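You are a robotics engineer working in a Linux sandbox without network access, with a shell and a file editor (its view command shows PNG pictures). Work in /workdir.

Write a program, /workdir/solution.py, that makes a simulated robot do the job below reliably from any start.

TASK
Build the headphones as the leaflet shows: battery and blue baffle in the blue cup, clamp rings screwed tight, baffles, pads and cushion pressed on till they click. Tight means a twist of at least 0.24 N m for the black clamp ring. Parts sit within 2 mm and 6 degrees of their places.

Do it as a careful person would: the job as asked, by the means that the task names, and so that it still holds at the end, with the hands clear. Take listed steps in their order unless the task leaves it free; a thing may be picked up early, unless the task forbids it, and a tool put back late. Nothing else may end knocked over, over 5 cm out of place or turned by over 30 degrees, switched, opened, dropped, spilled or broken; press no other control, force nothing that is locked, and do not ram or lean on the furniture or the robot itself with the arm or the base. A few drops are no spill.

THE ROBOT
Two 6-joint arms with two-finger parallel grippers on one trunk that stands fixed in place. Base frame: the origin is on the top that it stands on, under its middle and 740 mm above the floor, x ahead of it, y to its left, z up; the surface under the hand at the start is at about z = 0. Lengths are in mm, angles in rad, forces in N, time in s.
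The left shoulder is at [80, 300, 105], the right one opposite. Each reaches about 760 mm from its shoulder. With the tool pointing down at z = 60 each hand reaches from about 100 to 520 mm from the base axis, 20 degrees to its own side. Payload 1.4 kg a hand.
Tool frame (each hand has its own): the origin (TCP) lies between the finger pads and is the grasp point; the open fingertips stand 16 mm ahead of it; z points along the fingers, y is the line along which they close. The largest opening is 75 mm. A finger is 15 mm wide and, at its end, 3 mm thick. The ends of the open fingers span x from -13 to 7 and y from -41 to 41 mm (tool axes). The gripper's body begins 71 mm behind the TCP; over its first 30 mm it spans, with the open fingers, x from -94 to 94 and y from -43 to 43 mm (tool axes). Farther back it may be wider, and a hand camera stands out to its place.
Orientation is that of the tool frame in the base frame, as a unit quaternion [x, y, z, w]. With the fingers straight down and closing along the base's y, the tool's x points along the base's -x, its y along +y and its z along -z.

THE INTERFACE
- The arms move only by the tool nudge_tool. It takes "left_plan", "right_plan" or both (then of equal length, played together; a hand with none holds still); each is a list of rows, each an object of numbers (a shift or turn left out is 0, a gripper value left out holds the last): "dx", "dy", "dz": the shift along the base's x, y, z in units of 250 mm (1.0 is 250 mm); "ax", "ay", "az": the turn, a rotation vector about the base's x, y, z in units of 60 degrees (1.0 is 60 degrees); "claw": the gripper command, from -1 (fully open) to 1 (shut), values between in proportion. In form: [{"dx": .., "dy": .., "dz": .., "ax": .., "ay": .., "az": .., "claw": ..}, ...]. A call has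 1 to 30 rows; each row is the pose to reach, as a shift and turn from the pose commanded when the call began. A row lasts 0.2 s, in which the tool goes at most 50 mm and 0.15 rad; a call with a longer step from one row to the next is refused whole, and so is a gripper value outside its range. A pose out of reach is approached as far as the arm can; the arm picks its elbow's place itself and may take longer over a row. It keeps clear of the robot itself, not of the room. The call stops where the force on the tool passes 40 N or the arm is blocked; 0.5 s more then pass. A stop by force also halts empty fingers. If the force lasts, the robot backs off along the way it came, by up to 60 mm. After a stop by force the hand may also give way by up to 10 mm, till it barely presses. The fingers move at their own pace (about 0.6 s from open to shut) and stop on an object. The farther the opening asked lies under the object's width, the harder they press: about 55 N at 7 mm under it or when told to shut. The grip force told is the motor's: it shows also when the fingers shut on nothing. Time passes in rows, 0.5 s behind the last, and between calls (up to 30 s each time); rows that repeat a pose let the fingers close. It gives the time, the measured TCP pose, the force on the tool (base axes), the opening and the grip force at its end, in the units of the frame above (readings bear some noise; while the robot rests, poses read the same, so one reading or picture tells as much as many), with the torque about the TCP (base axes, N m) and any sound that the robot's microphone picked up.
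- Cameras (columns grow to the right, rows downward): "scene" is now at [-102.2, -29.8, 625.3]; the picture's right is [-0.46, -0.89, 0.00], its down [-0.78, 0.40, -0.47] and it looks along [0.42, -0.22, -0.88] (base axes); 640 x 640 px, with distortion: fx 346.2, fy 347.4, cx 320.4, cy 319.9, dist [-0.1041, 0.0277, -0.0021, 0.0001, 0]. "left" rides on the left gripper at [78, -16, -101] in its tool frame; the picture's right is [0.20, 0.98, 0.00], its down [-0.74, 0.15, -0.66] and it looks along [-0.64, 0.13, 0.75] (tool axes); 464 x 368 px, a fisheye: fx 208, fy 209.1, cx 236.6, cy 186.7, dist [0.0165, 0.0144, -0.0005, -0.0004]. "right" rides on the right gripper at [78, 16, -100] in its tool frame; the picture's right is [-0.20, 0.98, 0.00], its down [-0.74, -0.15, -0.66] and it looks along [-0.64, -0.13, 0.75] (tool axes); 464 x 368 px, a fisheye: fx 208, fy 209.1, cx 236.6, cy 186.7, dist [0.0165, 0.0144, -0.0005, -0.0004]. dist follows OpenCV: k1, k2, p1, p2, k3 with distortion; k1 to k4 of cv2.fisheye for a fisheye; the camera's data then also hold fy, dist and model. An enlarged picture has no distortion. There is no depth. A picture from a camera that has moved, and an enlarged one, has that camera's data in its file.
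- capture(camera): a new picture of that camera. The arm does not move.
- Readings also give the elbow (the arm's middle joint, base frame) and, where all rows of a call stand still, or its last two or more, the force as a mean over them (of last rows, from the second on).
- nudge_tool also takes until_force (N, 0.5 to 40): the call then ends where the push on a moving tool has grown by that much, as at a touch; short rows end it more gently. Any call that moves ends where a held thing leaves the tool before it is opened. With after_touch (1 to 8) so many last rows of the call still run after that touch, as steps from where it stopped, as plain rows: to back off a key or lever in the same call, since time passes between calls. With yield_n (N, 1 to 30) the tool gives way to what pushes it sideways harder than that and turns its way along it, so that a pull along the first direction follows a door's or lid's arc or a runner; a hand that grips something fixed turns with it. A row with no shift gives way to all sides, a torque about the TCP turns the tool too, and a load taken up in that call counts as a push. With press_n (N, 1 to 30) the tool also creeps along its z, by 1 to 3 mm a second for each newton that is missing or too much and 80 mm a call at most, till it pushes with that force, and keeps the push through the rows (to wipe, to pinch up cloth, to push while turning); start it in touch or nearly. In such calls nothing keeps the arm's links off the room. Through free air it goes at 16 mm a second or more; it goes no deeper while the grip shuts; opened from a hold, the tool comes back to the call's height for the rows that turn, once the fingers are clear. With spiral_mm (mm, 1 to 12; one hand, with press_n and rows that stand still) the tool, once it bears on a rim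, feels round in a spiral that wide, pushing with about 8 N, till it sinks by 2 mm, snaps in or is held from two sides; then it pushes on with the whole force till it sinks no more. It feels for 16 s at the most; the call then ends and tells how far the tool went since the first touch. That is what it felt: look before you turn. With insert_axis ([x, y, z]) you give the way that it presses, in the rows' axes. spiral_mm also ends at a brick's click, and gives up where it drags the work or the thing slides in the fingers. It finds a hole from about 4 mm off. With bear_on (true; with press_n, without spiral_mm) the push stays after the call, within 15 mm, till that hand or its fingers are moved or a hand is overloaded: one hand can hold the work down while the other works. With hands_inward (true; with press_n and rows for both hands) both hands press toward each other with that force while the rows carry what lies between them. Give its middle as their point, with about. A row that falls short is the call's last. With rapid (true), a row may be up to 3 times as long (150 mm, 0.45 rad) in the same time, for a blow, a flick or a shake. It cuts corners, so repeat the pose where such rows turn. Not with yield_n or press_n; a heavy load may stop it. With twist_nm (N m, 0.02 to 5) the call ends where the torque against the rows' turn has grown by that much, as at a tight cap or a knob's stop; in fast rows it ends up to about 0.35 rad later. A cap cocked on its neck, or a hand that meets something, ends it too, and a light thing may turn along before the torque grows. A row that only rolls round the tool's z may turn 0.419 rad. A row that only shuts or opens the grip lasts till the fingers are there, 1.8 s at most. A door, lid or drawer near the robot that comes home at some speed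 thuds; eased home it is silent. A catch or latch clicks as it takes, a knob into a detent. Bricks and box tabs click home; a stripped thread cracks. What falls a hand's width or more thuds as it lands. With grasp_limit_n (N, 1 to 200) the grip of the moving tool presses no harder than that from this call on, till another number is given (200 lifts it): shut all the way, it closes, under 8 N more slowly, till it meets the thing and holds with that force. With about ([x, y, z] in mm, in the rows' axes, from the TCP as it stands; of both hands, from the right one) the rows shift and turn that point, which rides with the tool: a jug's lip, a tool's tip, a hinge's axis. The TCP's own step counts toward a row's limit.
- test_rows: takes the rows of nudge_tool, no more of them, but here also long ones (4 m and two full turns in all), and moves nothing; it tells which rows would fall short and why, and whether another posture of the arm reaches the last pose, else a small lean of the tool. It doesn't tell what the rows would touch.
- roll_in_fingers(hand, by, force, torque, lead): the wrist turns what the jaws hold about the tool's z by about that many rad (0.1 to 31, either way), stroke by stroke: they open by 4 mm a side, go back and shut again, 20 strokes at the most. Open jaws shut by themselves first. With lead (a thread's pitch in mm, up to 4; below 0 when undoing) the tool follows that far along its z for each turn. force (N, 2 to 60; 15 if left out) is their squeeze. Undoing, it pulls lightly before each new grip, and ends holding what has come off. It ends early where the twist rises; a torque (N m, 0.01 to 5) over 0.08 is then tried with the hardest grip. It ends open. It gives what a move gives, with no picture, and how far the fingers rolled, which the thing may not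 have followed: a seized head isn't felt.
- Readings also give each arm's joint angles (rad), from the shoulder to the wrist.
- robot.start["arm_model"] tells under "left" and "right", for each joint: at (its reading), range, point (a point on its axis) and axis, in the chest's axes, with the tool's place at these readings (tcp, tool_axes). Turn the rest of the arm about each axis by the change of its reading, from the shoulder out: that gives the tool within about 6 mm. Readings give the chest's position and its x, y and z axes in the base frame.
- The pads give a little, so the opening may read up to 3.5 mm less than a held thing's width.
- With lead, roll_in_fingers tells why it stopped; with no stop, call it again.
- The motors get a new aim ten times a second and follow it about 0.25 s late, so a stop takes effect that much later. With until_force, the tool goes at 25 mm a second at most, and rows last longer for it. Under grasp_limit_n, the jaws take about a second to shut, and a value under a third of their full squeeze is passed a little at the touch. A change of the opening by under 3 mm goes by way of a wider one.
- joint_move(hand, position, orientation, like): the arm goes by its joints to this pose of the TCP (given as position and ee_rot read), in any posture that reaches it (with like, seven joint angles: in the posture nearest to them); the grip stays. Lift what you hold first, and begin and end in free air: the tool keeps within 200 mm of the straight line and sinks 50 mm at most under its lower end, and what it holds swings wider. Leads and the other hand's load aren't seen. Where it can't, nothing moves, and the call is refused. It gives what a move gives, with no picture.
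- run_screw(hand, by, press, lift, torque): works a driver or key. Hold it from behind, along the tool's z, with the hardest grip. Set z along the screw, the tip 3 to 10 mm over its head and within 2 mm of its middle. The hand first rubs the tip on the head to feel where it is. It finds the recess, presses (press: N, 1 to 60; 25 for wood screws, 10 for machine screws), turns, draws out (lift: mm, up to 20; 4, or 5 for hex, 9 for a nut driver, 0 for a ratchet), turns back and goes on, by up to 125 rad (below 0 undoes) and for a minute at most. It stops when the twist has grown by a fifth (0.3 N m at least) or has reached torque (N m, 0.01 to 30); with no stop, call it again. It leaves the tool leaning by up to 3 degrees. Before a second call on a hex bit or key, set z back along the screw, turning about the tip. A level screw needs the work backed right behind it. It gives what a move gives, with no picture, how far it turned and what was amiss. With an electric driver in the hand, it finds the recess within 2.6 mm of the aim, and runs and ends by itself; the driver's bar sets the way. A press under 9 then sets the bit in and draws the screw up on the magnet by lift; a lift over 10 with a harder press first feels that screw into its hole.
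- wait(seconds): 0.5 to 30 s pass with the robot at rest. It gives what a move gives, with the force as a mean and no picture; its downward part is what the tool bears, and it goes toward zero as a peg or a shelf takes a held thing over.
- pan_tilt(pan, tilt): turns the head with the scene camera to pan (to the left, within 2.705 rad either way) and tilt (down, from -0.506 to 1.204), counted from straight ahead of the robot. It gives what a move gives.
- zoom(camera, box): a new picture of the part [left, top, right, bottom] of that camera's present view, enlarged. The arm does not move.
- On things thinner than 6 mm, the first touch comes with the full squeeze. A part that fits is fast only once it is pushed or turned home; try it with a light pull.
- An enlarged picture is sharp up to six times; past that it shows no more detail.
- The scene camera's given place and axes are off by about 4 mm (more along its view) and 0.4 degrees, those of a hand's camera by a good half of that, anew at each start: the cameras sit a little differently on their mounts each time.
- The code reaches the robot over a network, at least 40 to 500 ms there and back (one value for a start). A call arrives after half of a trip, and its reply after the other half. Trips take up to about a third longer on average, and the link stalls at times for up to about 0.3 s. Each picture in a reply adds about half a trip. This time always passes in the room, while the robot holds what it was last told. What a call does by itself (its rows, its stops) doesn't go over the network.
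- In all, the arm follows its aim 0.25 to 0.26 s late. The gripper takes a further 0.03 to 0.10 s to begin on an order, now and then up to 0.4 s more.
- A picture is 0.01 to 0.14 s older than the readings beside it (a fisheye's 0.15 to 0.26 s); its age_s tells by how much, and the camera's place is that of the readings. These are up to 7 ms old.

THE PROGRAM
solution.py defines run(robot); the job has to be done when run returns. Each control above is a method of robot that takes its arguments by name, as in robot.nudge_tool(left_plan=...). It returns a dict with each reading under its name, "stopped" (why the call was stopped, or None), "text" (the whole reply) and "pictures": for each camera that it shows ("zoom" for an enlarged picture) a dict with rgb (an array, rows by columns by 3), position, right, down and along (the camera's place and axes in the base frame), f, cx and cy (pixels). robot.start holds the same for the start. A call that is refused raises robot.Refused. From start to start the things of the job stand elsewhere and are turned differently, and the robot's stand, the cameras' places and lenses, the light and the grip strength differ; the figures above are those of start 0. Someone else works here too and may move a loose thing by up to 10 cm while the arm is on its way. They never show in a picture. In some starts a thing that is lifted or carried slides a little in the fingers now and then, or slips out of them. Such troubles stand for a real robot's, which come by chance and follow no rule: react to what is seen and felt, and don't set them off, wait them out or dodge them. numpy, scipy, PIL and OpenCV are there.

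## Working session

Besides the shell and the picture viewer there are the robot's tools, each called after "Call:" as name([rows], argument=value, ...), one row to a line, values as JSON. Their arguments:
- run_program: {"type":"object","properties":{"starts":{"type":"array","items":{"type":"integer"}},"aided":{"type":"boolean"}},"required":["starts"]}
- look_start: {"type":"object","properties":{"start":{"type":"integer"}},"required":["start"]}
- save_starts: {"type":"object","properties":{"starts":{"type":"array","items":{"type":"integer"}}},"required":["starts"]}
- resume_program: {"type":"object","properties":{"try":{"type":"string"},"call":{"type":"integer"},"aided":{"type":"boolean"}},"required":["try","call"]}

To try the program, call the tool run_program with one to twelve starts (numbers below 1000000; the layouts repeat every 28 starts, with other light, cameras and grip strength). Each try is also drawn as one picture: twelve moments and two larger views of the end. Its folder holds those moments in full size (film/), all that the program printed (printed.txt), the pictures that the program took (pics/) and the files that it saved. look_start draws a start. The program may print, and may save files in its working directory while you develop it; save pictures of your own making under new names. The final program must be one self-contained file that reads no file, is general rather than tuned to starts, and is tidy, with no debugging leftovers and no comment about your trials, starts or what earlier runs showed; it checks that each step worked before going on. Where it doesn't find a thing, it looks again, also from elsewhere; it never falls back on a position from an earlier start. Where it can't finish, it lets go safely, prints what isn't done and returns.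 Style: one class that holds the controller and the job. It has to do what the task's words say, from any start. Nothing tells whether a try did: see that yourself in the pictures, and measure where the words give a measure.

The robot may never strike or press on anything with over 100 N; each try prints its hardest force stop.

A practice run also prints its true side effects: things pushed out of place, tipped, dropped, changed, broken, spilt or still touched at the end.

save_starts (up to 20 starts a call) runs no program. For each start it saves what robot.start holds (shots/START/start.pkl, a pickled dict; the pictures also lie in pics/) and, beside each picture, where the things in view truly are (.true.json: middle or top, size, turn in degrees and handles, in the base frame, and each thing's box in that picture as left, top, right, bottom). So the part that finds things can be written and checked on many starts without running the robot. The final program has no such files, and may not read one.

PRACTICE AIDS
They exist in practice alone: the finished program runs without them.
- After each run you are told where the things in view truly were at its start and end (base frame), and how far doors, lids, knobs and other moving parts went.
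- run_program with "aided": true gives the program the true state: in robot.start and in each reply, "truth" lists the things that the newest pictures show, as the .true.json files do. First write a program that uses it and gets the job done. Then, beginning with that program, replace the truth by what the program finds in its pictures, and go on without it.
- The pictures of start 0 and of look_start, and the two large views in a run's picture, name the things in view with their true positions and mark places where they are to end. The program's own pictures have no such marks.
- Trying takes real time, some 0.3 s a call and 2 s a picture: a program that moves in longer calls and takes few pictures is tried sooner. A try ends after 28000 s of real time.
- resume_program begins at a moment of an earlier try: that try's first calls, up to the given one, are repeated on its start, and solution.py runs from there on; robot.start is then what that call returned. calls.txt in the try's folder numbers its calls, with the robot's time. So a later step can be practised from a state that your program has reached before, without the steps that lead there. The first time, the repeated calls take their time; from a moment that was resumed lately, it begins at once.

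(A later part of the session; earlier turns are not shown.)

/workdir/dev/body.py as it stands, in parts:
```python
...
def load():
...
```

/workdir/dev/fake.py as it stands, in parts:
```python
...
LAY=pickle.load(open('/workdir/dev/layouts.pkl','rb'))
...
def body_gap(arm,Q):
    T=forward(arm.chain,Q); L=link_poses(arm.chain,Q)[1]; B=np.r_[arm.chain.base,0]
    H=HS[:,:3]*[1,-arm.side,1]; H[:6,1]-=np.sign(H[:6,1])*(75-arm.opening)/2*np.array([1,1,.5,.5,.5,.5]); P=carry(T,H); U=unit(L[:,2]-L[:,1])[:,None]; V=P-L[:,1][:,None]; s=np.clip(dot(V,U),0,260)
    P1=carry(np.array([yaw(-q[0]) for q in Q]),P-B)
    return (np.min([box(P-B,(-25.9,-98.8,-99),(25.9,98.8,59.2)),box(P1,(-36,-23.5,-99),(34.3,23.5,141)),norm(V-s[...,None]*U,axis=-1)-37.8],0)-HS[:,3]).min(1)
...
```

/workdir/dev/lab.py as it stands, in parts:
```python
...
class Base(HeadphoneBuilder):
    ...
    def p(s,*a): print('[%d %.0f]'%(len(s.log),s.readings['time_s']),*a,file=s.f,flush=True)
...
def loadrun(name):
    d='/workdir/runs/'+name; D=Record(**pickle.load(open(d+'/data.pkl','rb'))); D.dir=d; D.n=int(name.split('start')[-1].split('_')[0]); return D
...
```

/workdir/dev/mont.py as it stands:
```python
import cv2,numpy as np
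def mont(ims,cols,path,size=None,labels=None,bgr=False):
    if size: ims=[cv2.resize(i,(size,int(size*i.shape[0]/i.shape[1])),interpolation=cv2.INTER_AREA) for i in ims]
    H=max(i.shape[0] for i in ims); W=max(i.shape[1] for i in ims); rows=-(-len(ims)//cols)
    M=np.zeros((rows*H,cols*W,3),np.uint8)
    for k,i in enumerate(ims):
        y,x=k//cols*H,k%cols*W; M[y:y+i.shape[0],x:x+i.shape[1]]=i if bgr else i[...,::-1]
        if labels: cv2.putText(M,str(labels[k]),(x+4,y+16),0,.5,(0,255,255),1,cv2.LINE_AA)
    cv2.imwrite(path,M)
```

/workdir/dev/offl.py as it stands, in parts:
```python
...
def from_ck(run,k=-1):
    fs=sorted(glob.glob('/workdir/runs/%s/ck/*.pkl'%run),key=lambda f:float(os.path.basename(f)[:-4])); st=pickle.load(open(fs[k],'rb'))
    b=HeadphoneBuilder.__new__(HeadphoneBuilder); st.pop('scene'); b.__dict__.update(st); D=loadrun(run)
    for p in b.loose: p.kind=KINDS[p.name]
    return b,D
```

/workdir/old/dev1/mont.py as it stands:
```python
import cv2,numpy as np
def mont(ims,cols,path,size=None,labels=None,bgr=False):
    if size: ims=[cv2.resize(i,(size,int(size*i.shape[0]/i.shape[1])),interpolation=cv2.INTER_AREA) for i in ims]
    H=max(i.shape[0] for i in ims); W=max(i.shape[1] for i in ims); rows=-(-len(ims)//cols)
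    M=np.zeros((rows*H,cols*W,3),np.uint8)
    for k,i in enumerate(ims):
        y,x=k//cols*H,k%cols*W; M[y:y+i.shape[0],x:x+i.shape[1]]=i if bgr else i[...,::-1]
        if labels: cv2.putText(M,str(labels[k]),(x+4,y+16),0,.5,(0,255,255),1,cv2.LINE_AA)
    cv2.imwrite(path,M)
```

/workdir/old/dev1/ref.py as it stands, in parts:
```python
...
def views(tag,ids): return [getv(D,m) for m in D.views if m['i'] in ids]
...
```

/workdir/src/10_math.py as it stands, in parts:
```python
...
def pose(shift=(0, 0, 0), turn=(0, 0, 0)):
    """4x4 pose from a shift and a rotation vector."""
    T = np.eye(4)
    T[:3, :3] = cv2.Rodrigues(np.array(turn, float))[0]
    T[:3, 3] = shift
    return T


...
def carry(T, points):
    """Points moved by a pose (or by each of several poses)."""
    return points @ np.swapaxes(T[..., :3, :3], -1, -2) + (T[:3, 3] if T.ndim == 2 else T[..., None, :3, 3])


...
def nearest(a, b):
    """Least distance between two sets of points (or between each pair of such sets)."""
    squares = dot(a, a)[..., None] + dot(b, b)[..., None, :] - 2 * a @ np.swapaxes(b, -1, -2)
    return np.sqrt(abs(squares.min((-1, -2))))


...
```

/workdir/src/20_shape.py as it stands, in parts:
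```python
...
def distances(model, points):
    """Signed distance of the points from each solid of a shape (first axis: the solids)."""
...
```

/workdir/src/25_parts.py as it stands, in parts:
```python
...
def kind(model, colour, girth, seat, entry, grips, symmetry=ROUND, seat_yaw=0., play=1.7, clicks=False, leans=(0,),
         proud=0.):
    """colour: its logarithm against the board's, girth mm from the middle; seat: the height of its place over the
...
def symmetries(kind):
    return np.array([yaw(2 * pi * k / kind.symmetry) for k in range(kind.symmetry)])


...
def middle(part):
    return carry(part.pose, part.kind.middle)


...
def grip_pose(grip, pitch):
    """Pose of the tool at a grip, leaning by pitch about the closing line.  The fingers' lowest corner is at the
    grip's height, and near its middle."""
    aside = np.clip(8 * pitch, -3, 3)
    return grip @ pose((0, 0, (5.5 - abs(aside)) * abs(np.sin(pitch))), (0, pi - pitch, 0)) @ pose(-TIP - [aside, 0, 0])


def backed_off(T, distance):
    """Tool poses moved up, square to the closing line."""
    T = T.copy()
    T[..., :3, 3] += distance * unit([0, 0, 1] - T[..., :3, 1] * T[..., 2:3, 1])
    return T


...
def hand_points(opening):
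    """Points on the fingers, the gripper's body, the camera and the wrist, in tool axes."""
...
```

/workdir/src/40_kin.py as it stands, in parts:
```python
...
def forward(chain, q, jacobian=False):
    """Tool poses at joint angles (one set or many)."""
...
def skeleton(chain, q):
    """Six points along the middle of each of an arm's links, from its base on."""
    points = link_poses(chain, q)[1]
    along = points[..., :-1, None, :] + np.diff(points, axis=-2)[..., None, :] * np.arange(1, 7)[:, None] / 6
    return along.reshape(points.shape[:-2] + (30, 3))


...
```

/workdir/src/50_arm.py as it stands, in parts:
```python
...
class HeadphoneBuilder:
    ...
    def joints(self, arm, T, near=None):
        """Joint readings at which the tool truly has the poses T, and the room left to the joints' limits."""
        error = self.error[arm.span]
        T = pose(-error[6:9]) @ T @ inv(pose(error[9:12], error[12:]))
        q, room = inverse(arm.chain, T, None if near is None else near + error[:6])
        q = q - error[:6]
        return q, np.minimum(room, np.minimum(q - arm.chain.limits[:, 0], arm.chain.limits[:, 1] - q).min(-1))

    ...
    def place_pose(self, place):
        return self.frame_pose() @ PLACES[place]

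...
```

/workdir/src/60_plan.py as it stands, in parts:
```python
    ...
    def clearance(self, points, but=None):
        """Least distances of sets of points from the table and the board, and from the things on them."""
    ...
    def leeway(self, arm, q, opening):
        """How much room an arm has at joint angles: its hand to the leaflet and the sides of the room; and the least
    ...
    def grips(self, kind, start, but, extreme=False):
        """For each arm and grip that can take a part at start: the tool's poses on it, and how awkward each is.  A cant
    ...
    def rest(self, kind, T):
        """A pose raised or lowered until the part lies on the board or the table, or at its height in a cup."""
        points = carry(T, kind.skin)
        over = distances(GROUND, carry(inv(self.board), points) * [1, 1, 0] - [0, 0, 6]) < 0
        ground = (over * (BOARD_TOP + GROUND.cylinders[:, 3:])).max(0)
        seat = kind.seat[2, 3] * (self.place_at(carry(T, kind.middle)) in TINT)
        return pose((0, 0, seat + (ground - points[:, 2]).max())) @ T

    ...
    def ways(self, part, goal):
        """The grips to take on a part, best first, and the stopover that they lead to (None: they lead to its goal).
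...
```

```bash
cd /workdir && export PYTHONPATH=$PYTHONPATH:dev && cat > /tmp/a.py <<'E'
from lab import *
D=loadrun('031_start108')
for m in D.views:
    if 58<m['i']<135 or 240<m['i']<275:
        t=[t for t in m['truth'] if 'battery' in t['name']]
        T=m['tool']@m['held'] if m.get('held') is not None else None
        print(m['i'],m['fn'],[(x['centre'],x['yaw'],x['tilt']) for x in t], None if T is None else (carry(T,KINDS['battery'].middle).round(1), round(np.degrees(np.arctan2(T[1,0],T[0,0])),1)))
print([t for t in D.views[20]['truth'] if 'frame' in t['name'] or 'head' in t['name']])
print(D.board)
E
python3 /tmp/a.py | cut -c1-220; sed -n 1,22p runs/031_start108/log.txt | cut -c1-150; ls runs/031_start108/v0[5-8]*
```

```text
60 see [([228.0, 215.0, 17.0], -86.0, 0)] None
62 see [([228.0, 215.0, 17.0], -86.0, 0)] None
67 pick [([228.0, 215.0, 39.0], -86.0, 0)] (array([230.8, 220.8,  37.3]), np.float64(-94.6))
70 watch [([286.0, 131.0, 33.0], -82.0, 1)] (array([290.3, 134.7,  32.8]), np.float64(-90.2))
71 watch [([286.0, 131.0, 33.0], -82.0, 1)] (array([286.9, 137.7,  33.7]), np.float64(-90.1))
73 watch [([286.0, 131.0, 26.0], -82.0, 2)] (array([287.4, 137.9,  26.6]), np.float64(-90.4))
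75 watch [([287.0, 131.0, 22.0], -82.0, 1)] (array([287.7, 137.6,  22.4]), np.float64(-90.4))
78 watch [([288.0, 131.0, 23.0], -82.0, 2)] (array([289. , 137.3,  23. ]), np.float64(-90.3))
81 watch [([288.0, 130.0, 23.0], -82.0, 1)] (array([289.3, 136.1,  22.9]), np.float64(-90.3))
84 watch [([287.0, 131.0, 22.0], -82.0, 1)] (array([288.2, 137.6,  22.7]), np.float64(-90.4))
87 watch [([290.0, 131.0, 23.0], -82.0, 1)] (array([290.7, 136.5,  22.9]), np.float64(-90.4))
93 set_down [([339.0, 221.0, 36.0], -22.0, 1)] (array([336.8, 232.1,  34.1]), np.float64(-30.4))
101 watch [([340.0, 221.0, 17.0], -22.0, 0)] (array([287.7, 136.9, 102.5]), np.float64(-44.9))
102 watch [([340.0, 221.0, 17.0], -22.0, 0)] (array([287.7, 136.3, 103.2]), np.float64(-44.7))
106 see [([340.0, 221.0, 17.0], -22.0, 0)] (array([335.1, 233. ,  55.1]), np.float64(-30.4))
108 see [([340.0, 221.0, 17.0], -22.0, 0)] (array([337.1, 231.1,  26.8]), np.float64(-30.4))
113 pick [([339.0, 221.0, 37.0], -22.0, 0)] (array([338. , 230.3,  35.4]), np.float64(-30.1))
116 watch [([288.0, 134.0, 33.0], -83.0, 2)] (array([288.9, 139. ,  32.6]), np.float64(-92.1))
117 watch [([288.0, 134.0, 32.0], -83.0, 2)] (array([289.2, 139.9,  32.8]), np.float64(-92.1))
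119 watch [([287.0, 132.0, 27.0], -83.0, 2)] (array([287.7, 137.6,  27.5]), np.float64(-91.7))
121 watch [([289.0, 132.0, 23.0], -83.0, 2)] (array([289.3, 137.6,  22.7]), np.float64(-91.8))
124 watch [([286.0, 131.0, 22.0], -83.0, 2)] (array([287.5, 137.6,  22.5]), np.float64(-91.7))
127 watch [([287.0, 132.0, 22.0], -83.0, 2)] (array([287.9, 137.4,  22.2]), np.float64(-91.9))
130 watch [([288.0, 131.0, 23.0], -83.0, 2)] (array([289.4, 137.2,  22.6]), np.float64(-91.7))
133 watch [([289.0, 131.0, 23.0], -83.0, 2)] (array([289.7, 137.1,  22.9]), np.float64(-91.8))
244 see [([339.0, 222.0, 17.0], -25.0, 0)] (array([335.8, 233. ,  56.3]), np.float64(-33.6))
246 see [([339.0, 222.0, 17.0], -25.0, 0)] (array([336.6, 230.5,  28.5]), np.float64(-33.2))
251 pick [([339.0, 222.0, 38.0], -25.0, 0)] (array([336. , 228.3,  36.9]), np.float64(-33.0))
254 watch [([286.0, 134.0, 33.0], -85.0, 2)] (array([287.3, 138.9,  32.3]), np.float64(-93.4))
255 watch [([286.0, 134.0, 33.0], -85.0, 2)] (array([287.8, 139.8,  32.4]), np.float64(-93.4))
257 watch [([286.0, 133.0, 28.0], -85.0, 2)] (array([286.5, 138.6,  27.9]), np.float64(-93.4))
259 watch [([287.0, 132.0, 22.0], -86.0, 2)] (array([287.7, 138.4,  21.3]), np.float64(-93.5))
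262 watch [([287.0, 132.0, 21.0], -86.0, 2)] (array([287.5, 137.9,  21. ]), np.float64(-93.8))
267 watch [([287.0, 131.0, 20.0], -89.0, 0)] (array([288.4, 138.5,  60.1]), np.float64(-93.9))
270 watch [([287.0, 131.0, 20.0], -89.0, 0)] (array([288.8, 138.7, 102.3]), np.float64(-44.7))
271 watch [([287.0, 131.0, 20.0], -89.0, 0)] (array([288.7, 137.6, 103.1]), np.float64(-44.6))
[{'name': 'headband cushion', 'centre': [226.0, -322.0, 28.0], 'size': [96.0, 31.0, 31.0], 'yaw': -66.0, 'tilt': 0, 'foot_top_z': [12.0, 43.0]}, {'name': 'headphone frame', 'centre': [358.0, 65.0, 28.0], 'size': [224.0, 
[[  1.    -0.     0.   357.62]
 [  0.     1.     0.    70.83]
 [  0.     0.     1.    12.  ]
 [  0.     0.     0.     1.  ]]
[0 0] STEP prepare cpu 1
[5 3] frame [358.38  70.24] 0.15 0.95
[12 14] frame [357.62  70.83] 0.17 0.93
[15 21] fingers left True [-5.49 -0.97  3.24] 0.94
[16 21]  fix c blue True 0.84 271 [-4.6 14.7 -0.3] 3.2 F [ 0.1 -0.2  0. ]
[17 21]  fix W blue True 0.63 256 [ 0.3 -0.1  0.2] 0.3 F [ 0.1 -0.2 -0.2]
[19 27] fingers left True [0. 0. 0.] 0.94
[20 27]  fix c red True 0.87 283 [ 0.5  0.6 -2.8] 1.6 F [-0.  -0.2 -0.1]
[21 27]  fix W red False 0.43 239 [0. 0. 0.] 0.0 F [-0.  -0.2 -0.1]
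[23 34] fingers left True [0. 0. 0.] 0.94
[24 34]  fix c blue True 0.96 328 [-6.2  3.   0.5] 0.5 F [ 0.  -0.3 -0.5]
[25 34]  fix W blue True 0.45 251 [0.1 0.  0. ] 0.2 F [ 0.1 -0.2 -0.4]
[31 49] fingers right True [0.42 0.1  0.25] 0.81
[32 49]  fix c red True 0.91 270 [ 4.1 -5.4 -2.2] 3.9 F [ 0.1 -0.3 -0.3]
[33 49]  fix W red True 0.78 348 [-0.2  0.1 -0.1] 0.2 F [ 0.2 -0.3 -0.4]
[36 54] fingers right True [0. 0. 0.] 0.81
[37 54]  fix c blue True 0.96 282 [-1.8 -1.  -1. ] 0.2 F [ 0.2 -0.3 -0.5]
[38 54]  fix W blue True 0.71 367 [-0.   0.1 -0. ] 0.1 F [ 0.2 -0.3 -0.4]
[41 61] fingers right True [0.1  0.13 0.04] 0.85
[42 61]  fix c red True 0.97 331 [-0.9  1.3  0.5] 0.1 F [ 0.2 -0.3 -0.4]
[43 61]  fix W red True 0.78 421 [-0.4 -0.2 -0. ] 0.4 F [ 0.3 -0.3 -0.4]
[54 72] survey 7 views; missing {} [('felt', 1.16)]
runs/031_start108/v060_see.jpg
runs/031_start108/v062_see.jpg
runs/031_start108/v067_held.jpg
runs/031_start108/v070_fix.jpg
runs/031_start108/v071_sight.jpg
runs/031_start108/v073_sight.jpg
runs/031_start108/v075_sight.jpg
runs/031_start108/v078_sight.jpg
runs/031_start108/v081_sight.jpg
runs/031_start108/v084_sight.jpg
runs/031_start108/v087_sight.jpg
```

```bash
cd /workdir && cat dev/vm.py; python3 dev/vm.py 031_start108 017,021,025,070 2 600; grep "fix W" runs/031_start108/log.txt | cut -c1-100 | head -40
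```

```text
import sys,glob,cv2; sys.path.insert(0,'/workdir/dev')
from mont import mont
d=sys.argv[1]; pats=sys.argv[2].split(','); cols=int(sys.argv[3]) if len(sys.argv)>3 else 4; size=int(sys.argv[4]) if len(sys.argv)>4 else 380
fs=[f for p in pats for f in sorted(glob.glob('/workdir/runs/%s/v%s*.jpg'%(d,p)))]
mont([cv2.imread(f) for f in fs],cols,'/tmp/a.png',size=size,labels=[f.split('/')[-1][:-4] for f in fs],bgr=True)
[17 21]  fix W blue True 0.63 256 [ 0.3 -0.1  0.2] 0.3 F [ 0.1 -0.2 -0.2]
[21 27]  fix W red False 0.43 239 [0. 0. 0.] 0.0 F [-0.  -0.2 -0.1]
[25 34]  fix W blue True 0.45 251 [0.1 0.  0. ] 0.2 F [ 0.1 -0.2 -0.4]
[33 49]  fix W red True 0.78 348 [-0.2  0.1 -0.1] 0.2 F [ 0.2 -0.3 -0.4]
[38 54]  fix W blue True 0.71 367 [-0.   0.1 -0. ] 0.1 F [ 0.2 -0.3 -0.4]
[43 61]  fix W red True 0.78 421 [-0.4 -0.2 -0. ] 0.4 F [ 0.3 -0.3 -0.4]
[70 121]  fix W blue True 0.68 180 [-3.9  3.3  1. ] 0.2 F [ 0.2 -0.4 -0.4]
[101 188]  fix W blue True 0.60 273 [-0.3 -1.8  0.9] 1.7 F [-0.6 -1.  -1.9]
[116 207]  fix W blue True 0.67 172 [0.7 1.8 0.2] 0.2 F [-0.8 -1.3 -1.9]
[147 273]  fix W blue True 0.64 293 [-0.1 -1.8  0.8] 1.3 F [-2.3 -2.2 -3. ]
[163 292]  fix W blue True 0.68 175 [0.8 1.4 0.1] 0.1 F [-2.5 -2.5 -3. ]
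[194 359]  fix W blue True 0.63 283 [-0.4 -1.5  0.8] 0.1 F [-2.3 -2.3 -3.1]
[208 376]  fix W blue True 0.70 179 [ 1.1  1.4 -0.1] 0.1 F [-2.6 -2.6 -3.2]
[239 443]  fix W blue True 0.61 282 [-0.7 -0.9  0.8] 0.5 F [-3.4 -2.5 -3.6]
[254 461]  fix W blue True 0.70 179 [1.1 1.8 0.2] 0.1 F [-3.6 -2.9 -3.6]
[270 492]  fix W blue True 0.63 288 [-0.1 -2.4  1.2] 0.4 F [-3.6 -2.6 -3.9]
[287 519]  fix W red True 0.75 306 [-4.5  1.5  0.8] 3.9 F [-1.3 -0.6 -2.1]
[332 622]  fix W red True 0.85 388 [-1.7 -0.   0.9] 1.4 F [-1.1  0.3 -1. ]
[348 641]  fix W red True 0.85 280 [-0.  -0.2  1.2] 0.6 F [-1.4  0.9 -0.6]
```

View /tmp/a.png

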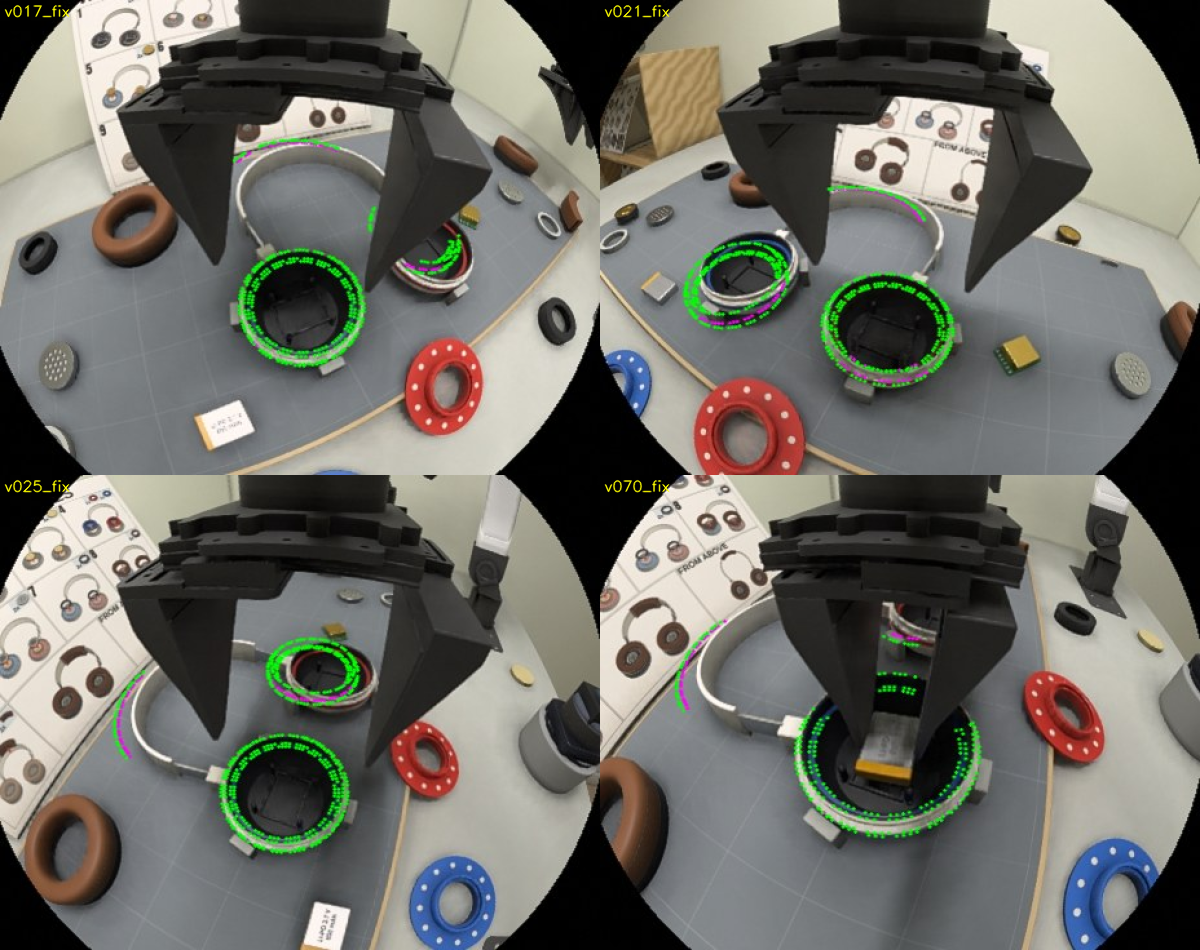

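```bash
cd /workdir && export PYTHONPATH=$PYTHONPATH:dev && cat dev/offl.py; cat > /tmp/a.py <<'E'
from offl import *
D=loadrun('031_start87')
b=from_ck('031_start87',2)
arm=b.arms[1]
for i in range(130,143):
    e=D.log[i]; q=e['q'][1]
    pts=hand_points(54); links=skeleton(arm.chain,q); hand=carry(forward(arm.chain,q),pts)
    print(i+1,e['c'],q.round(2),forward(arm.chain,q)[:3,3].round(), 'trunk %.0f self %.0f'%(distances(TRUNK,hand).min(0).min(-1),nearest(hand,links[:12])-30), len(e['k'].get('right_plan',[])), e['r']['text'][:100] if e['c']=='test_rows' else '')
for i in (136,137):
    print([{k:round(v,3) for k,v in r.items()} for r in D.log[i]['k']['right_plan']][:14])
print(arm.chain.limits)
E
python3 /tmp/a.py | cut -c1-1500; grep -n "" runs/031_start87/calls.txt | sed -n 138,146p | cut -c1-300
```

```text
import sys; sys.path.insert(0,'/workdir/dev')
from lab import *
def from_ck(run,k=-1):
    fs=sorted(glob.glob('/workdir/runs/%s/ck/*.pkl'%run),key=lambda f:float(os.path.basename(f)[:-4])); st=pickle.load(open(fs[k],'rb'))
    b=HeadphoneBuilder.__new__(HeadphoneBuilder); st.pop('scene'); b.__dict__.update(st); D=loadrun(run)
    for p in b.loose: p.kind=KINDS[p.name]
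    return b,D
138:138 216.9 s nudge_tool
139:139 217.9 s nudge_tool
140:140 218.7 s nudge_tool
141:141 219.8 s nudge_tool
142:142 220.6 s nudge_tool
143:143 221.6 s nudge_tool
144:144 222.4 s nudge_tool
145:145 223.3 s nudge_tool
146:146 224.2 s nudge_toolTraceback (most recent call last):
  File "/tmp/a.py", line 4, in <module>
    arm=b.arms[1]
        ^^^^^^
AttributeError: 'tuple' object has no attribute 'arms'
```

```bash
cd /workdir && export PYTHONPATH=$PYTHONPATH:dev && sed -i 's/^b=from_ck/b,_=from_ck/' /tmp/a.py && python3 /tmp/a.py | cut -c1-1300
```

```text
131 wait [ 0.58  0.    2.03  1.1   1.57 -0.98] [ 286. -196.   74.] trunk 160 self 136 0 
132 nudge_tool [ 0.58  0.    2.03  1.1   1.57 -0.98] [ 286. -196.   74.] trunk 160 self 136 1 
133 test_rows [ 0.58  0.    2.03  1.1   1.57 -0.98] [ 286. -196.   74.] trunk 160 self 136 13 every row is in reach
134 nudge_tool [-0.17 -0.3   2.37  1.3   1.42  0.47] [ 162. -272.   72.] trunk 50 self 19 30 
135 nudge_tool [-0.3  -0.27  2.42  1.26  1.43  0.47] [ 157. -284.   59.] trunk 43 self 15 4 
136 zoom [-0.3  -0.27  2.42  1.26  1.43  0.47] [ 157. -284.   59.] trunk 43 self 15 0 
137 test_rows [-0.3  -0.27  2.42  1.26  1.43  0.47] [ 157. -284.   59.] trunk 43 self 15 4 every row is in reach
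138 nudge_tool [-0.33 -0.25  2.43  1.26  1.42  0.45] [ 154. -285.   57.] trunk 39 self 13 3 
139 nudge_tool [-0.33 -0.25  2.43  1.26  1.42  0.45] [ 154. -285.   57.] trunk 39 self 13 1 
140 nudge_tool [-0.33 -0.25  2.43  1.27  1.42  0.44] [ 151. -284.   58.] trunk 36 self 11 5 
141 nudge_tool [-0.33 -0.24  2.43  1.27  1.41  0.44] [ 151. -284.   58.] trunk 36 self 10 1 
142 nudge_tool [-0.33 -0.24  2.43  1.27  1.41  0.44] [ 151. -284.   58.] trunk 36 self 11 5 
143 nudge_tool [-0.33 -0.24  2.43  1.27  1.41  0.44] [ 151. -284.   58.] trunk 36 self 11 1 
[{'dx': 0.003, 'dy': 0.001, 'dz': 0.005, 'ax': 0.003, 'ay': -0.007, 'az': 0.007}, {'dx': -0.022, 'dy': -0.001, 'dz': -0.0, 'ax': 0.073, 'ay': 0.037, 'az': 0.005}, {'dx': -0.022, 'dy': -0.001, 'dz': -0.0, 'ax': 0.073, 'ay': 0.037, 'az': 0.005}, {'dx': -0.022, 'dy': -0.001, 'dz': -0.16, 'ax': 0.073, 'ay': 0.037, 'az': 0.005}]
[{'dx': -0.005, 'dy': 0.0, 'dz': -0.004, 'ax': 0.002, 'ay': 0.006, 'az': 0.001}, {'dx': -0.036, 'dy': 0.005, 'dz': -0.003, 'ax': 0.085, 'ay': 0.054, 'az': 0.004}, {'dx': -0.036, 'dy': 0.005, 'dz': -0.003, 'ax': 0.085, 'ay': 0.054, 'az': 0.004}]
[[-2.58  3.02]
 [-1.54  2.06]
 [ 0.03  3.05]
 [-1.54  1.54]
 [ 0.03  3.11]
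 [-2.06  2.06]]
```

```bash
cd /workdir && awk '/STEP assemble felt blue/{f=1} f' runs/031_start108/log.txt | grep -v " fix " | cut -c1-200 | awk 'NR<16 || /SETBACK/' ; awk '/STEP assemble felt blue/{f=1} f' runs/031_start108/log.txt | grep -c "test"; awk '/STEP assemble felt blue/{f=1} f' runs/031_start108/log.txt | grep "test" | sed 's/.*test//; s/[0-9.]*//g' | sort | uniq -c | sort -rn | head
```

```text
[360 663] STEP assemble felt blue cpu 79
[364 674]   ! test left hand would fall short: row 13 (row 13: the arm would meet the robot's body; short by 23.0 mm and 0.0 rad; no clear posture reaches the last pose from here;
[365 674]   ! test left hand would fall short: row 11 (row 11: the arm would meet the robot's body; short by 38.0 mm and 0.0 rad; no clear posture reaches the last pose from here;
[365 674] SETBACK no way for the arm to get there ['approach', 'approach']
[370 683]  see felt left 0.90 [-2.8  6.3 -0.9  1.1 -0.2 -0. ] tilt 0 dz -0.5
[370 683] SETBACK no way for the arm to get there ['approach', 'approach']
[375 692]  see felt left 0.92 [-1.3 -0.  -0.6 -0.  -0.  -0. ] tilt 0 dz -0.6
[375 692] SETBACK no way for the arm to get there ['approach', 'approach']
[380 699]  see felt left 0.92 [ 0.2 -0.3 -0.5 -0.   0.  -0. ] tilt 0 dz -0.5
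[380 699] SETBACK no way for the arm to get there ['approach', 'approach']
[385 708]  see felt left 0.88 [ 0.3 -0.4 -0.6  0.   0.   0. ] tilt 0 dz -0.6
[385 708] SETBACK no way for the arm to get there ['approach', 'approach']
[385 708]  s.p(' option',o.arm.name,'cost %.1f pick %.1f pitch %.2f'%(o.cost,o.pick,tilt(o.hold@pose(turn=(pi,0,0)))),'at',middle(part).round(),'stop',None if stop is None else stop[:3,3].round()); re
                  ~~~~~~~~~~~~~~~~^^^^^^^^^^^
  File "SRC", line 1350, in approach
2
      2  left hand would fall short: row  (row : the arm would meet the robot's body; short by  mm and  rad; no clear posture reaches the last pose from here;
```

```bash
cd /workdir && cat dev/body.py | head -60; cat dev/exp30.py; cat dev/fake.py
```

```text
from lab import *
import re,collections
def load():
    Q,Y,why=[],[],collections.Counter()
    for n in 3,20,21:
        d=pickle.load(open(f'/workdir/runs/030_start{n}/tests.pkl','rb')); ch=d['chain']
        for o in d['out']:
            t=o['text']
            if 'every row' in t: first=99
            elif 'REFUSED' in t: why['ref']+=1; continue
            else:
                m=re.search(r'\(row (\d+): ([^;]*);',t); first=int(m[1])-1-o['n']; why[m[2],first>0]+=1
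                if first<=0 or 'body' not in m[2]: continue
            P=forward(ch,o['Q']); S=skeleton(ch,o['Q']); L=link_poses(ch,o['Q'])[1]
            for k in range(min(first+1,len(P))):
                if k<first-2 and k<len(P)-1 and k%3: continue
                T=P[k].copy(); T[:2,3]-=ch.base; l=L[k]-[*ch.base,0]; q=o['Q'][k]
                if o['arm']=='left': M=np.diag([1,-1,1,1.]); T=M@T@M; l=l*[1,-1,1]; q=q*[-1,1,1,1,-1,-1]
                Q.append((T,l,q)); Y.append(k==first)
    return np.array([x[0] for x in Q]),np.array([x[1] for x in Q]),np.array([x[2] for x in Q]),np.array(Y),why
if __name__=='__main__':
    T,L,Q,Y,why=load(); print(why,len(Y),Y.sum()); print(L[0],Q[0])
    im=np.full((900,1500,3),255,np.uint8)
    for j,(name,p) in enumerate((('tip',TIP),('cam',np.array([78,16,-100.])),('body',np.array([-80,0,-70.])))):
        P=carry(T,p[None])[:,0]
        for y,col in (0,(0,170,0)),(1,(0,0,255)):
            for x in P[Y==y]:
                cv2.circle(im,(int(j*500+250-x[1]),int(300-x[0])),1,col,-1); cv2.circle(im,(int(j*500+1.6*norm(x[:2])),int(880-1.4*x[2])),1,col,-1)
    cv2.imwrite('/tmp/a.png',im)
from lab import *
def go(robot):
    b=Base(robot); rng=np.random.default_rng(b.n); out=[]
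    for a in b.arms: b.anchor(a)
    arm=b.arms[b.n%2]; t0=time.time()
    while len(out)<1300 and time.time()-t0<600:
        r=rng.uniform(65,210); th=rng.uniform(-1.9,1.9); p=np.r_[arm.chain.base+r*np.array([np.cos(th),np.sin(th)]),2]
        T=pose(p)@yaw(rng.uniform(-pi,pi))@grip_pose(np.eye(4),rng.uniform(-1,1))
        zs=np.r_[170,140,120,100:-1:-10.]; P=np.array([pose((0,0,z))@T for z in zs])
        q,room=inverse(arm.chain,T)
        if room<.04: continue
        Q=[q]
        for X in P[-2::-1]:
            q,room=inverse(arm.chain,X,Q[-1])
            if room<.02: break
            Q.append(q)
        if len(Q)<7: continue
        Q=np.array(Q[::-1]); way=np.linspace(arm.q,Q[0],9)[1:-1]
        L=forward(arm.chain,way); L[:,2,3]=np.maximum(L[:,2,3],150)
        path=np.concatenate([L,forward(arm.chain,Q)])
        try: text=robot.test_rows(**{arm.name+'_plan':b.rows(arm,path)})['text']
        except robot.Refused as e: text='REFUSED '+str(e)
        out.append(dict(arm=arm.name,Q=Q,n=len(L),text=text))
    pickle.dump(dict(out=out,chain=arm.chain,opening=arm.opening),open('tests.pkl','wb')); print(len(out))
"""kinematic dry run of the whole job with perfect perception"""
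from lab import *
import core
LAY=pickle.load(open('/workdir/dev/layouts.pkl','rb'))
HS=np.array([[-1,37,-4,21],[1,-39,-1,17],[-37,45,-43,24],[-38,-56,-30,9],[4,61,-53,13],[-3,-55,-53,21],[83,21,-97,7],[85,19,-135,27],[67,17,-114,27],[-31,-13,-97,52],[10,0,-70,10],[-85,0,-70,12],[-82,60,-67,18],[-75,-53,-68,26.]])
def box(P,lo,hi):
    g=np.maximum(np.array(lo)-P,P-np.array(hi)); return norm(np.maximum(g,0),axis=-1)+np.minimum(g.max(-1),0)
def body_gap(arm,Q):
    T=forward(arm.chain,Q); L=link_poses(arm.chain,Q)[1]; B=np.r_[arm.chain.base,0]
    H=HS[:,:3]*[1,-arm.side,1]; H[:6,1]-=np.sign(H[:6,1])*(75-arm.opening)/2*np.array([1,1,.5,.5,.5,.5]); P=carry(T,H); U=unit(L[:,2]-L[:,1])[:,None]; V=P-L[:,1][:,None]; s=np.clip(dot(V,U),0,260)
    P1=carry(np.array([yaw(-q[0]) for q in Q]),P-B)
    return (np.min([box(P-B,(-25.9,-98.8,-99),(25.9,98.8,59.2)),box(P1,(-36,-23.5,-99),(34.3,23.5,141)),norm(V-s[...,None]*U,axis=-1)-37.8],0)-HS[:,3]).min(1)
core.locate=lambda view,kind,g,*a:Record(pose=g[0],score=1.); core.favour=lambda view,kind,found,*a:found
class Fake(HeadphoneBuilder):
    def __init__(s,n,seed=0):
        st=pickle.load(open('/workdir/shots/%d/start.pkl'%n,'rb')); super().__init__(Record(start=st,Refused=KeyError)); F,P,miss=LAY[n]; s.n=n; s.rng=np.random.default_rng(seed*100+n)
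        s.board=pose((*F,12)); s.make_homes(); s.notes=[]; s.nrows=0; s.worst=99; s.asks=0; s.step=''
        if seed: s.error[:30]=s.rng.multivariate_normal(np.zeros(30),s.doubt[:30,:30])*.9; s.make_homes()
        for a in s.arms: a.aim=forward(a.chain,a.q); a.adrift=False
        for k,t in P:
            K=KINDS[k]; c=np.array(t['centre']); Tt=true_pose(t)
            G=[Tt] if t['tilt']<3 else s.guesses(K,c*[1,1,0])
            if t['tilt']>=3: G=[min(G,key=lambda T:abs(np.degrees(tilt(T))-t['tilt'])+3*abs(twist(inv(Tt)@levelled(K,T))[5]))]
            s.loose.append(Record(name=k,kind=K,pose=s.rest(K,G[0]),merit=2,sure=False))
        for k in miss:
            p=Record(name=k,kind=KINDS[k],pose=pose((*F,12)),merit=2,sure=False); s.loose.append(p); s.shove(p,500)
        for p in s.loose:
            if seed and s.rng.random()<.3: s.shove(p,100)
    def shove(s,p,r):
        for _ in range(500):
            d=s.rng.uniform(-r,r,2); c=middle(p)[:2]+d; l=c-s.board[:2,3]
            if norm(d)>r or c[0]<80 or not(-352<l[0]<238 and abs(l[1])<425) or (l[0]>165-p.kind.radius and abs(l[1])<230+p.kind.radius): continue
            T=s.rest(p.kind,pose((*d,0))@p.pose) if tilt(p.pose)>1.2 else s.guesses(p.kind,np.r_[c,0])[-1 if p.kind.symmetry==ROUND else 0]
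            X=s.posts(p); room=(norm(X[:,:2]-c,axis=1)-X[:,3]).min()
            if room>p.kind.radius+8 and min(box(np.r_[c-a.chain.base,0],(-36,-100,-9),(36,100,9)) for a in s.arms)>p.kind.radius+15 and norm(c)>90: p.pose=T; return
    def call(s,c,**k): return dict(stopped=None)
    def objection(s,arm,path):
        s.asks+=1; Q=np.vstack([np.linspace(a,b,4)[1:] for a,b in zip([arm.q,*path[:-1]],path)]); g=body_gap(arm,Q); o=s.arms[arm.side>0]
        g=np.minimum(g,[nearest(s.body(arm,q),s.body(o,o.q))-55 for q in Q])
        return '' if g.min()>0 else 'no clear posture' if g[-1]<0 else 'fall short'
    def command(s,arm,Q,**k):
        Q=np.array(Q); s.nrows+=len(Q); lim=np.minimum(Q-arm.chain.limits[:,0],arm.chain.limits[:,1]-Q).min(); g=body_gap(arm,Q).min(); lw=np.min(s.leeway(arm,Q,arm.opening))
        jump=abs(np.diff(np.vstack([arm.q,Q]),axis=0)).max()
        if lim<-.01 or g<-4 or lw<0 or jump>.35: s.notes.append('%s: %s lim %.2f body %.0f lee %.0f jump %.2f'%(s.step,'/'.join([f.name for f in traceback.extract_stack()][-5:-2]),lim,g,lw,jump))
        arm.q=Q[-1]; arm.aim=forward(arm.chain,arm.q); return 'twist_nm' in k
    def follow(s,arm,path,push=0,**k): s.clicked=s.clicked or push>0; return s.command(arm,path,**k)
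    def anchor(s,arm): arm.adrift=False
    def jaws(s,arm,o,force=200): arm.opening=o if o else 53 if force==25 else s.width-1
    def pick(s,part,o,seen): s.width=o.width; super().pick(part,o,seen)
    def look(s,*a): return Record(blockers=[],pose=None)
    def find_fingers(s,a): return True
    def fix(s,a,v): return True
    def see(s,arm,part): part.sure=True; return part.pose
    def check_hold(s,arm,v): pass
    def examine(s,*a): return True
    def survey(s,w):
        for a in s.arms: s.park(a)
    def wiggle(s,arm,T,top,bottom): s.command(arm,s.trace(arm,[pose((0,0,z))@T for z in np.linspace(top,max(bottom,0),4)]))
    def approach(s,part,goal):
        o,seen,stop=r=super().approach(part,goal); p=pitch_of(o.hold)
        if abs(o.tip[1,2])>.1 or o.cost>14 or abs(p)>.5 and stop is None or part.name=='cushion' and o.cost>14: s.notes.append('%s %s c%.0f p%.1f t%.0f%s'%(s.step,o.arm.name[0],o.cost,p,np.degrees(tilt(part.pose)),('' if stop is None else ' STOP')+(' CANT' if abs(o.tip[1,2])>.1 else '')))
        return r
    def attempt(s,action,*a):
        s.step=' '.join(a)
        def act(*a):
            try: return action(*a)
            except Setback as e:
                if sum('SETBACK' in x and x.startswith(s.step) for x in s.notes)>2: print(s.n,'FAIL',s.board[:2,3],s.notes[-1],[(middle(p).round(),round(np.degrees(tilt(p.pose)))) for p in s.loose if p.name in s.step],file=sys.stderr); os._exit(0)
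                s.notes.append('%s SETBACK %s %s'%(s.step,e,[f.name for f in traceback.extract_tb(e.__traceback__)][2:-1])); raise
        return super().attempt(act,*a)
def pitch_of(H): return -np.arcsin(H[2,0])
if __name__=='__main__':
    import io,contextlib
    seed=int(sys.argv[1])
    for n in map(int,sys.argv[2:]):
        t=time.time(); b=Fake(n,seed)
        with contextlib.redirect_stdout(io.StringIO()): b.build()
        N=list(dict.fromkeys(b.notes)); print(n,'OK' if not b.steps else 'FAIL',b.board[:2,3],'%.0fs rows %d asks %d |'%(time.time()-t,b.nrows,b.asks),' | '.join(N),flush=True)
```

```bash
cd /workdir && export PYTHONPATH=$PYTHONPATH:dev && cat > /tmp/a.py <<'E'
from offl import *
b,D=from_ck('031_start108',-1)
part=[p for p in b.loose if p.name=='felt'][0]
m=[m for m in D.views if m.get('name')=='felt'][-1]; part.pose=b.rest(part.kind,m['found']); print(middle(part))
print([(p.name,middle(p).round()) for p in b.loose if norm(middle(p)-middle(part))<140])
goal=b.place_pose('blue')@part.kind.seat
for ex in False,True:
    G=b.grips(part.kind,part.pose,part,ex)
    for g in G: print(ex,g.arm.name,g.pitches,(g.costs<100).sum(1),g.costs.min(1).round(1),g.tip[1,2].round(2))
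o,stop=b.ways(part,goal); print(len(o),stop)
for x in o[:12]:
    q=b.joints(x.arm,x.pose)[0]; qq=b.joints(x.arm,backed_off(x.pose,40))[0]; print(round(x.cost,1),q.round(2),b.leeway(x.arm,np.array([q,qq]),54)[1].round())
for i in range(360,386): e=D.log[i]; print(i+1,e['c'],e['q'][0].round(2),e['r']['text'][:250] if e['c']=='test_rows' else '')
E
python3 /tmp/a.py | cut -c1-330
```

```text
[139.28 357.39   3.9 ]
[('felt', array([139., 357.,   4.]))]
False left [-0.4] [2] [4.4] 0.0
True left [-0.4] [2] [4.4] 0.0
2 [[  1.     0.     0.   237.03]
 [  0.     1.     0.   270.48]
 [  0.     0.     1.    12.  ]
 [  0.     0.     0.     1.  ]]
5.5 [-0.1  -0.07  2.48  1.06  1.72 -0.38] [14. 16.]
5.6 [ 0.06 -0.12  2.52  1.06  1.76 -0.48] [20. 13.]
361 test_rows [-1.06  0.    1.82  1.32  1.57  0.01] every row is in reach
362 nudge_tool [-1.06  0.    1.82  1.32  1.57  0.01] 
363 nudge_tool [-1.06  0.    1.82  1.32  1.57  0.01] 
364 test_rows [-1.06  0.    1.82  1.32  1.57  0.01] left hand would fall short: row 13 (row 13: the arm would meet the robot's body; short by 23.0 mm and 0.0 rad; no clear posture reaches the last pose from here; it does with the tool turned by [-0.209, 0.14, 0.087] rad about the base axes)
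365 test_rows [-1.06  0.    1.82  1.32  1.57  0.01] left hand would fall short: row 11 (row 11: the arm would meet the robot's body; short by 38.0 mm and 0.0 rad; no clear posture reaches the last pose from here; it does with the tool turned by [-0.227, 0.07, 0.087] rad about the base axes)
366 nudge_tool [-1.06  0.    1.82  1.32  1.57  0.01] 
367 nudge_tool [-1.06  0.    1.82  1.32  1.57  0.01] 
368 test_rows [-1.06  0.    1.82  1.32  1.57  0.01] every row is in reach
369 nudge_tool [-0.   -0.32  2.31  1.34  1.68 -0.42] 
370 zoom [-0.   -0.32  2.31  1.34  1.68 -0.42] 
371 nudge_tool [-0.   -0.33  2.18  1.5   1.68 -0.43] 
372 joint_move [-0.   -0.34  2.18  1.5   1.68 -0.43] 
373 test_rows [-0.   -0.34  2.18  1.5   1.68 -0.43] every row is in reach
374 nudge_tool [-0.04 -0.33  2.32  1.34  1.69 -0.47] 
375 zoom [-0.04 -0.33  2.32  1.34  1.69 -0.47] 
376 nudge_tool [-0.04 -0.34  2.19  1.49  1.69 -0.47] 
377 joint_move [-0.04 -0.33  2.19  1.49  1.69 -0.47] 
378 test_rows [-0.04 -0.33  2.19  1.49  1.69 -0.47] every row is in reach
379 nudge_tool [-0.04 -0.32  2.32  1.34  1.7  -0.46] 
380 zoom [-0.04 -0.32  2.32  1.34  1.7  -0.46] 
381 nudge_tool [-0.04 -0.33  2.19  1.49  1.7  -0.46] 
382 joint_move [-0.04 -0.33  2.19  1.49  1.7  -0.46] 
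383 test_rows [-0.04 -0.33  2.19  1.49  1.7  -0.46] every row is in reach
384 nudge_tool [-0.04 -0.32  2.33  1.33  1.69 -0.46] 
385 zoom [-0.04 -0.32  2.33  1.33  1.69 -0.46] Traceback (most recent call last):
  File "/tmp/a.py", line 13, in <module>
    for i in range(360,386): e=D.log[i]; print(i+1,e['c'],e['q'][0].round(2),e['r']['text'][:250] if e['c']=='test_rows' else '')
                               ~~~~~^^^
IndexError: list index out of range
```

```bash
cd /workdir && export PYTHONPATH=$PYTHONPATH:dev && cat > /tmp/a.py <<'E'
from offl import *
from fake import body_gap
b,D=from_ck('031_start108',-1)
part=[p for p in b.loose if p.name=='felt'][0]
m=[m for m in D.views if m.get('name')=='felt'][-1]; part.pose=b.rest(part.kind,m['found']); arm=b.arms[0]; arm.opening=54
print(arm.chain.base,b.error[:15].round(3)); print(LAY if 0 else [ (k,t['centre']) for k,t in pickle.load(open('dev/layouts.pkl','rb'))[24][1] if k=='felt'])
grip=part.kind.grips[0][0]
for cant in 0,-.25,.25,-.45,.45:
  for pitch in np.arange(-8,9)/10:
    P=part.pose@symmetries(part.kind)@grip_pose(grip,pitch)@pose(TIP,(cant,0,0))@pose(-TIP)
    q,room=b.joints(arm,P); qq,r2=b.joints(arm,backed_off(P,40),q); g=np.minimum(body_gap(arm,q),body_gap(arm,qq)); ground,gap=b.clearance(carry(P,hand_points(54)),part); lee=b.leeway(arm,np.array([q,qq]),54).min((0,1))
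    for k in np.nonzero((room>.03)&(r2>.015)&(g>-3)&(ground>-1))[0]: print('cant %.2f pitch %.1f q6 %.2f body %.0f ground %.1f gap %.0f lee %.0f'%(cant,pitch,q[k,5],g[k],ground[k],gap[k],lee[k]))
E
python3 /tmp/a.py | cut -c1-330
```

```text
[ 60.2 300. ] [ 0.02 -0.01  0.06 -0.01 -0.02  0.06 12.57 17.39  9.76 -1.09 -1.59 -0.77  0.   -0.   -0.01]
[('felt', [6.0, -148.0, 4.0])]
cant 0.00 pitch -0.6 q6 -0.15 body -3 ground 2.8 gap -1 lee 4
cant 0.00 pitch -0.6 q6 -0.08 body -1 ground -0.1 gap -1 lee 9
cant 0.00 pitch -0.6 q6 0.00 body 2 ground -0.5 gap -1 lee 15
cant 0.00 pitch -0.6 q6 0.08 body 5 ground -0.5 gap 10 lee 4
cant 0.00 pitch -0.6 q6 -0.45 body -1 ground -0.5 gap -1 lee 12
cant 0.00 pitch -0.6 q6 -0.38 body -2 ground -0.2 gap -1 lee 19
cant 0.00 pitch -0.5 q6 0.10 body -0 ground 2.9 gap 11 lee -1
```

```bash
cd /workdir && export PYTHONPATH=$PYTHONPATH:dev && cat dev/truths.py | head -30; cat > /tmp/a.py <<'E'
from lab import *
L=pickle.load(open('dev/layouts.pkl','rb'))
for n in range(28):
    F,P,miss=L[n]
    near=[(k,t['centre'][:2],round(min(norm(np.array(t['centre'][:2])-[60,y]) for y in (300,-300)))) for k,t in P if min(norm(np.array(t['centre'][:2])-[60,y]) for y in (300,-300))<135 and k not in('driver','grille','battery')]
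    print(n,F,miss,near)
E
python3 /tmp/a.py | cut -c1-200
```

```text
import pickle,numpy as np,json,glob
def truths(n):
    T={}
    for f in glob.glob(f'/workdir/shots/{n}/**/*.true.json',recursive=True):
        d=json.load(open(f)); d=d if isinstance(d,list) else d.get('things',d)
        for t in d: T[(t['name'],tuple(t['centre']))]=t
    T=list(T.values()); B=[t for t in T if 'board' in t['name']]; F=[t for t in T if 'frame' in t['name']]; b=[t for t in T if 'battery' in t['name']]
    F=np.array(F[0]['centre'][:2]) if F else np.array(B[0]['centre'][:2])+[8,0] if B else np.array(b[0]['centre'][:2])+[130,-150]
    return F,T
0 [ 358. -235.] [] [('red baffle', [186.0, -273.0], 129)]
1 [308.  65.] [] []
2 [358.  65.] [] [('felt', [159.0, 228.0], 122)]
3 [ 358. -135.] [] [('felt', [151.0, -280.0], 93)]
4 [358.  65.] [] []
5 [308. 215.] [] []
6 [358.  15.] [] [('felt', [129.0, -219.0], 106)]
7 [358. -35.] [] []
8 [358. -35.] [] []
9 [358. 165.] [] []
10 [358. 165.] [] []
11 [ 358. -235.] [] [('felt', [181.0, -322.0], 123)]
12 [358.  65.] [] []
13 [358.  65.] [] [('ring', [158.0, 208.0], 134)]
14 [358.  65.] [] [('felt', [134.0, 402.0], 126)]
15 [358. -35.] [] []
16 [358. 165.] ['driver'] []
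17 [ 308. -285.] ['module'] []
18 [ 358. -235.] [] []
19 [ 358. -235.] [] []
20 [358. -35.] [] []
21 [ 358. -135.] [] [('module', [136.0, -364.0], 99)]
22 [358.  65.] [] []
23 [358. -35.] [] [('ring', [162.0, 232.0], 123)]
24 [358.  65.] ['felt'] []
25 [358. 165.] [] []
26 [358. 165.] [] []
27 [358. 165.] [] []
```

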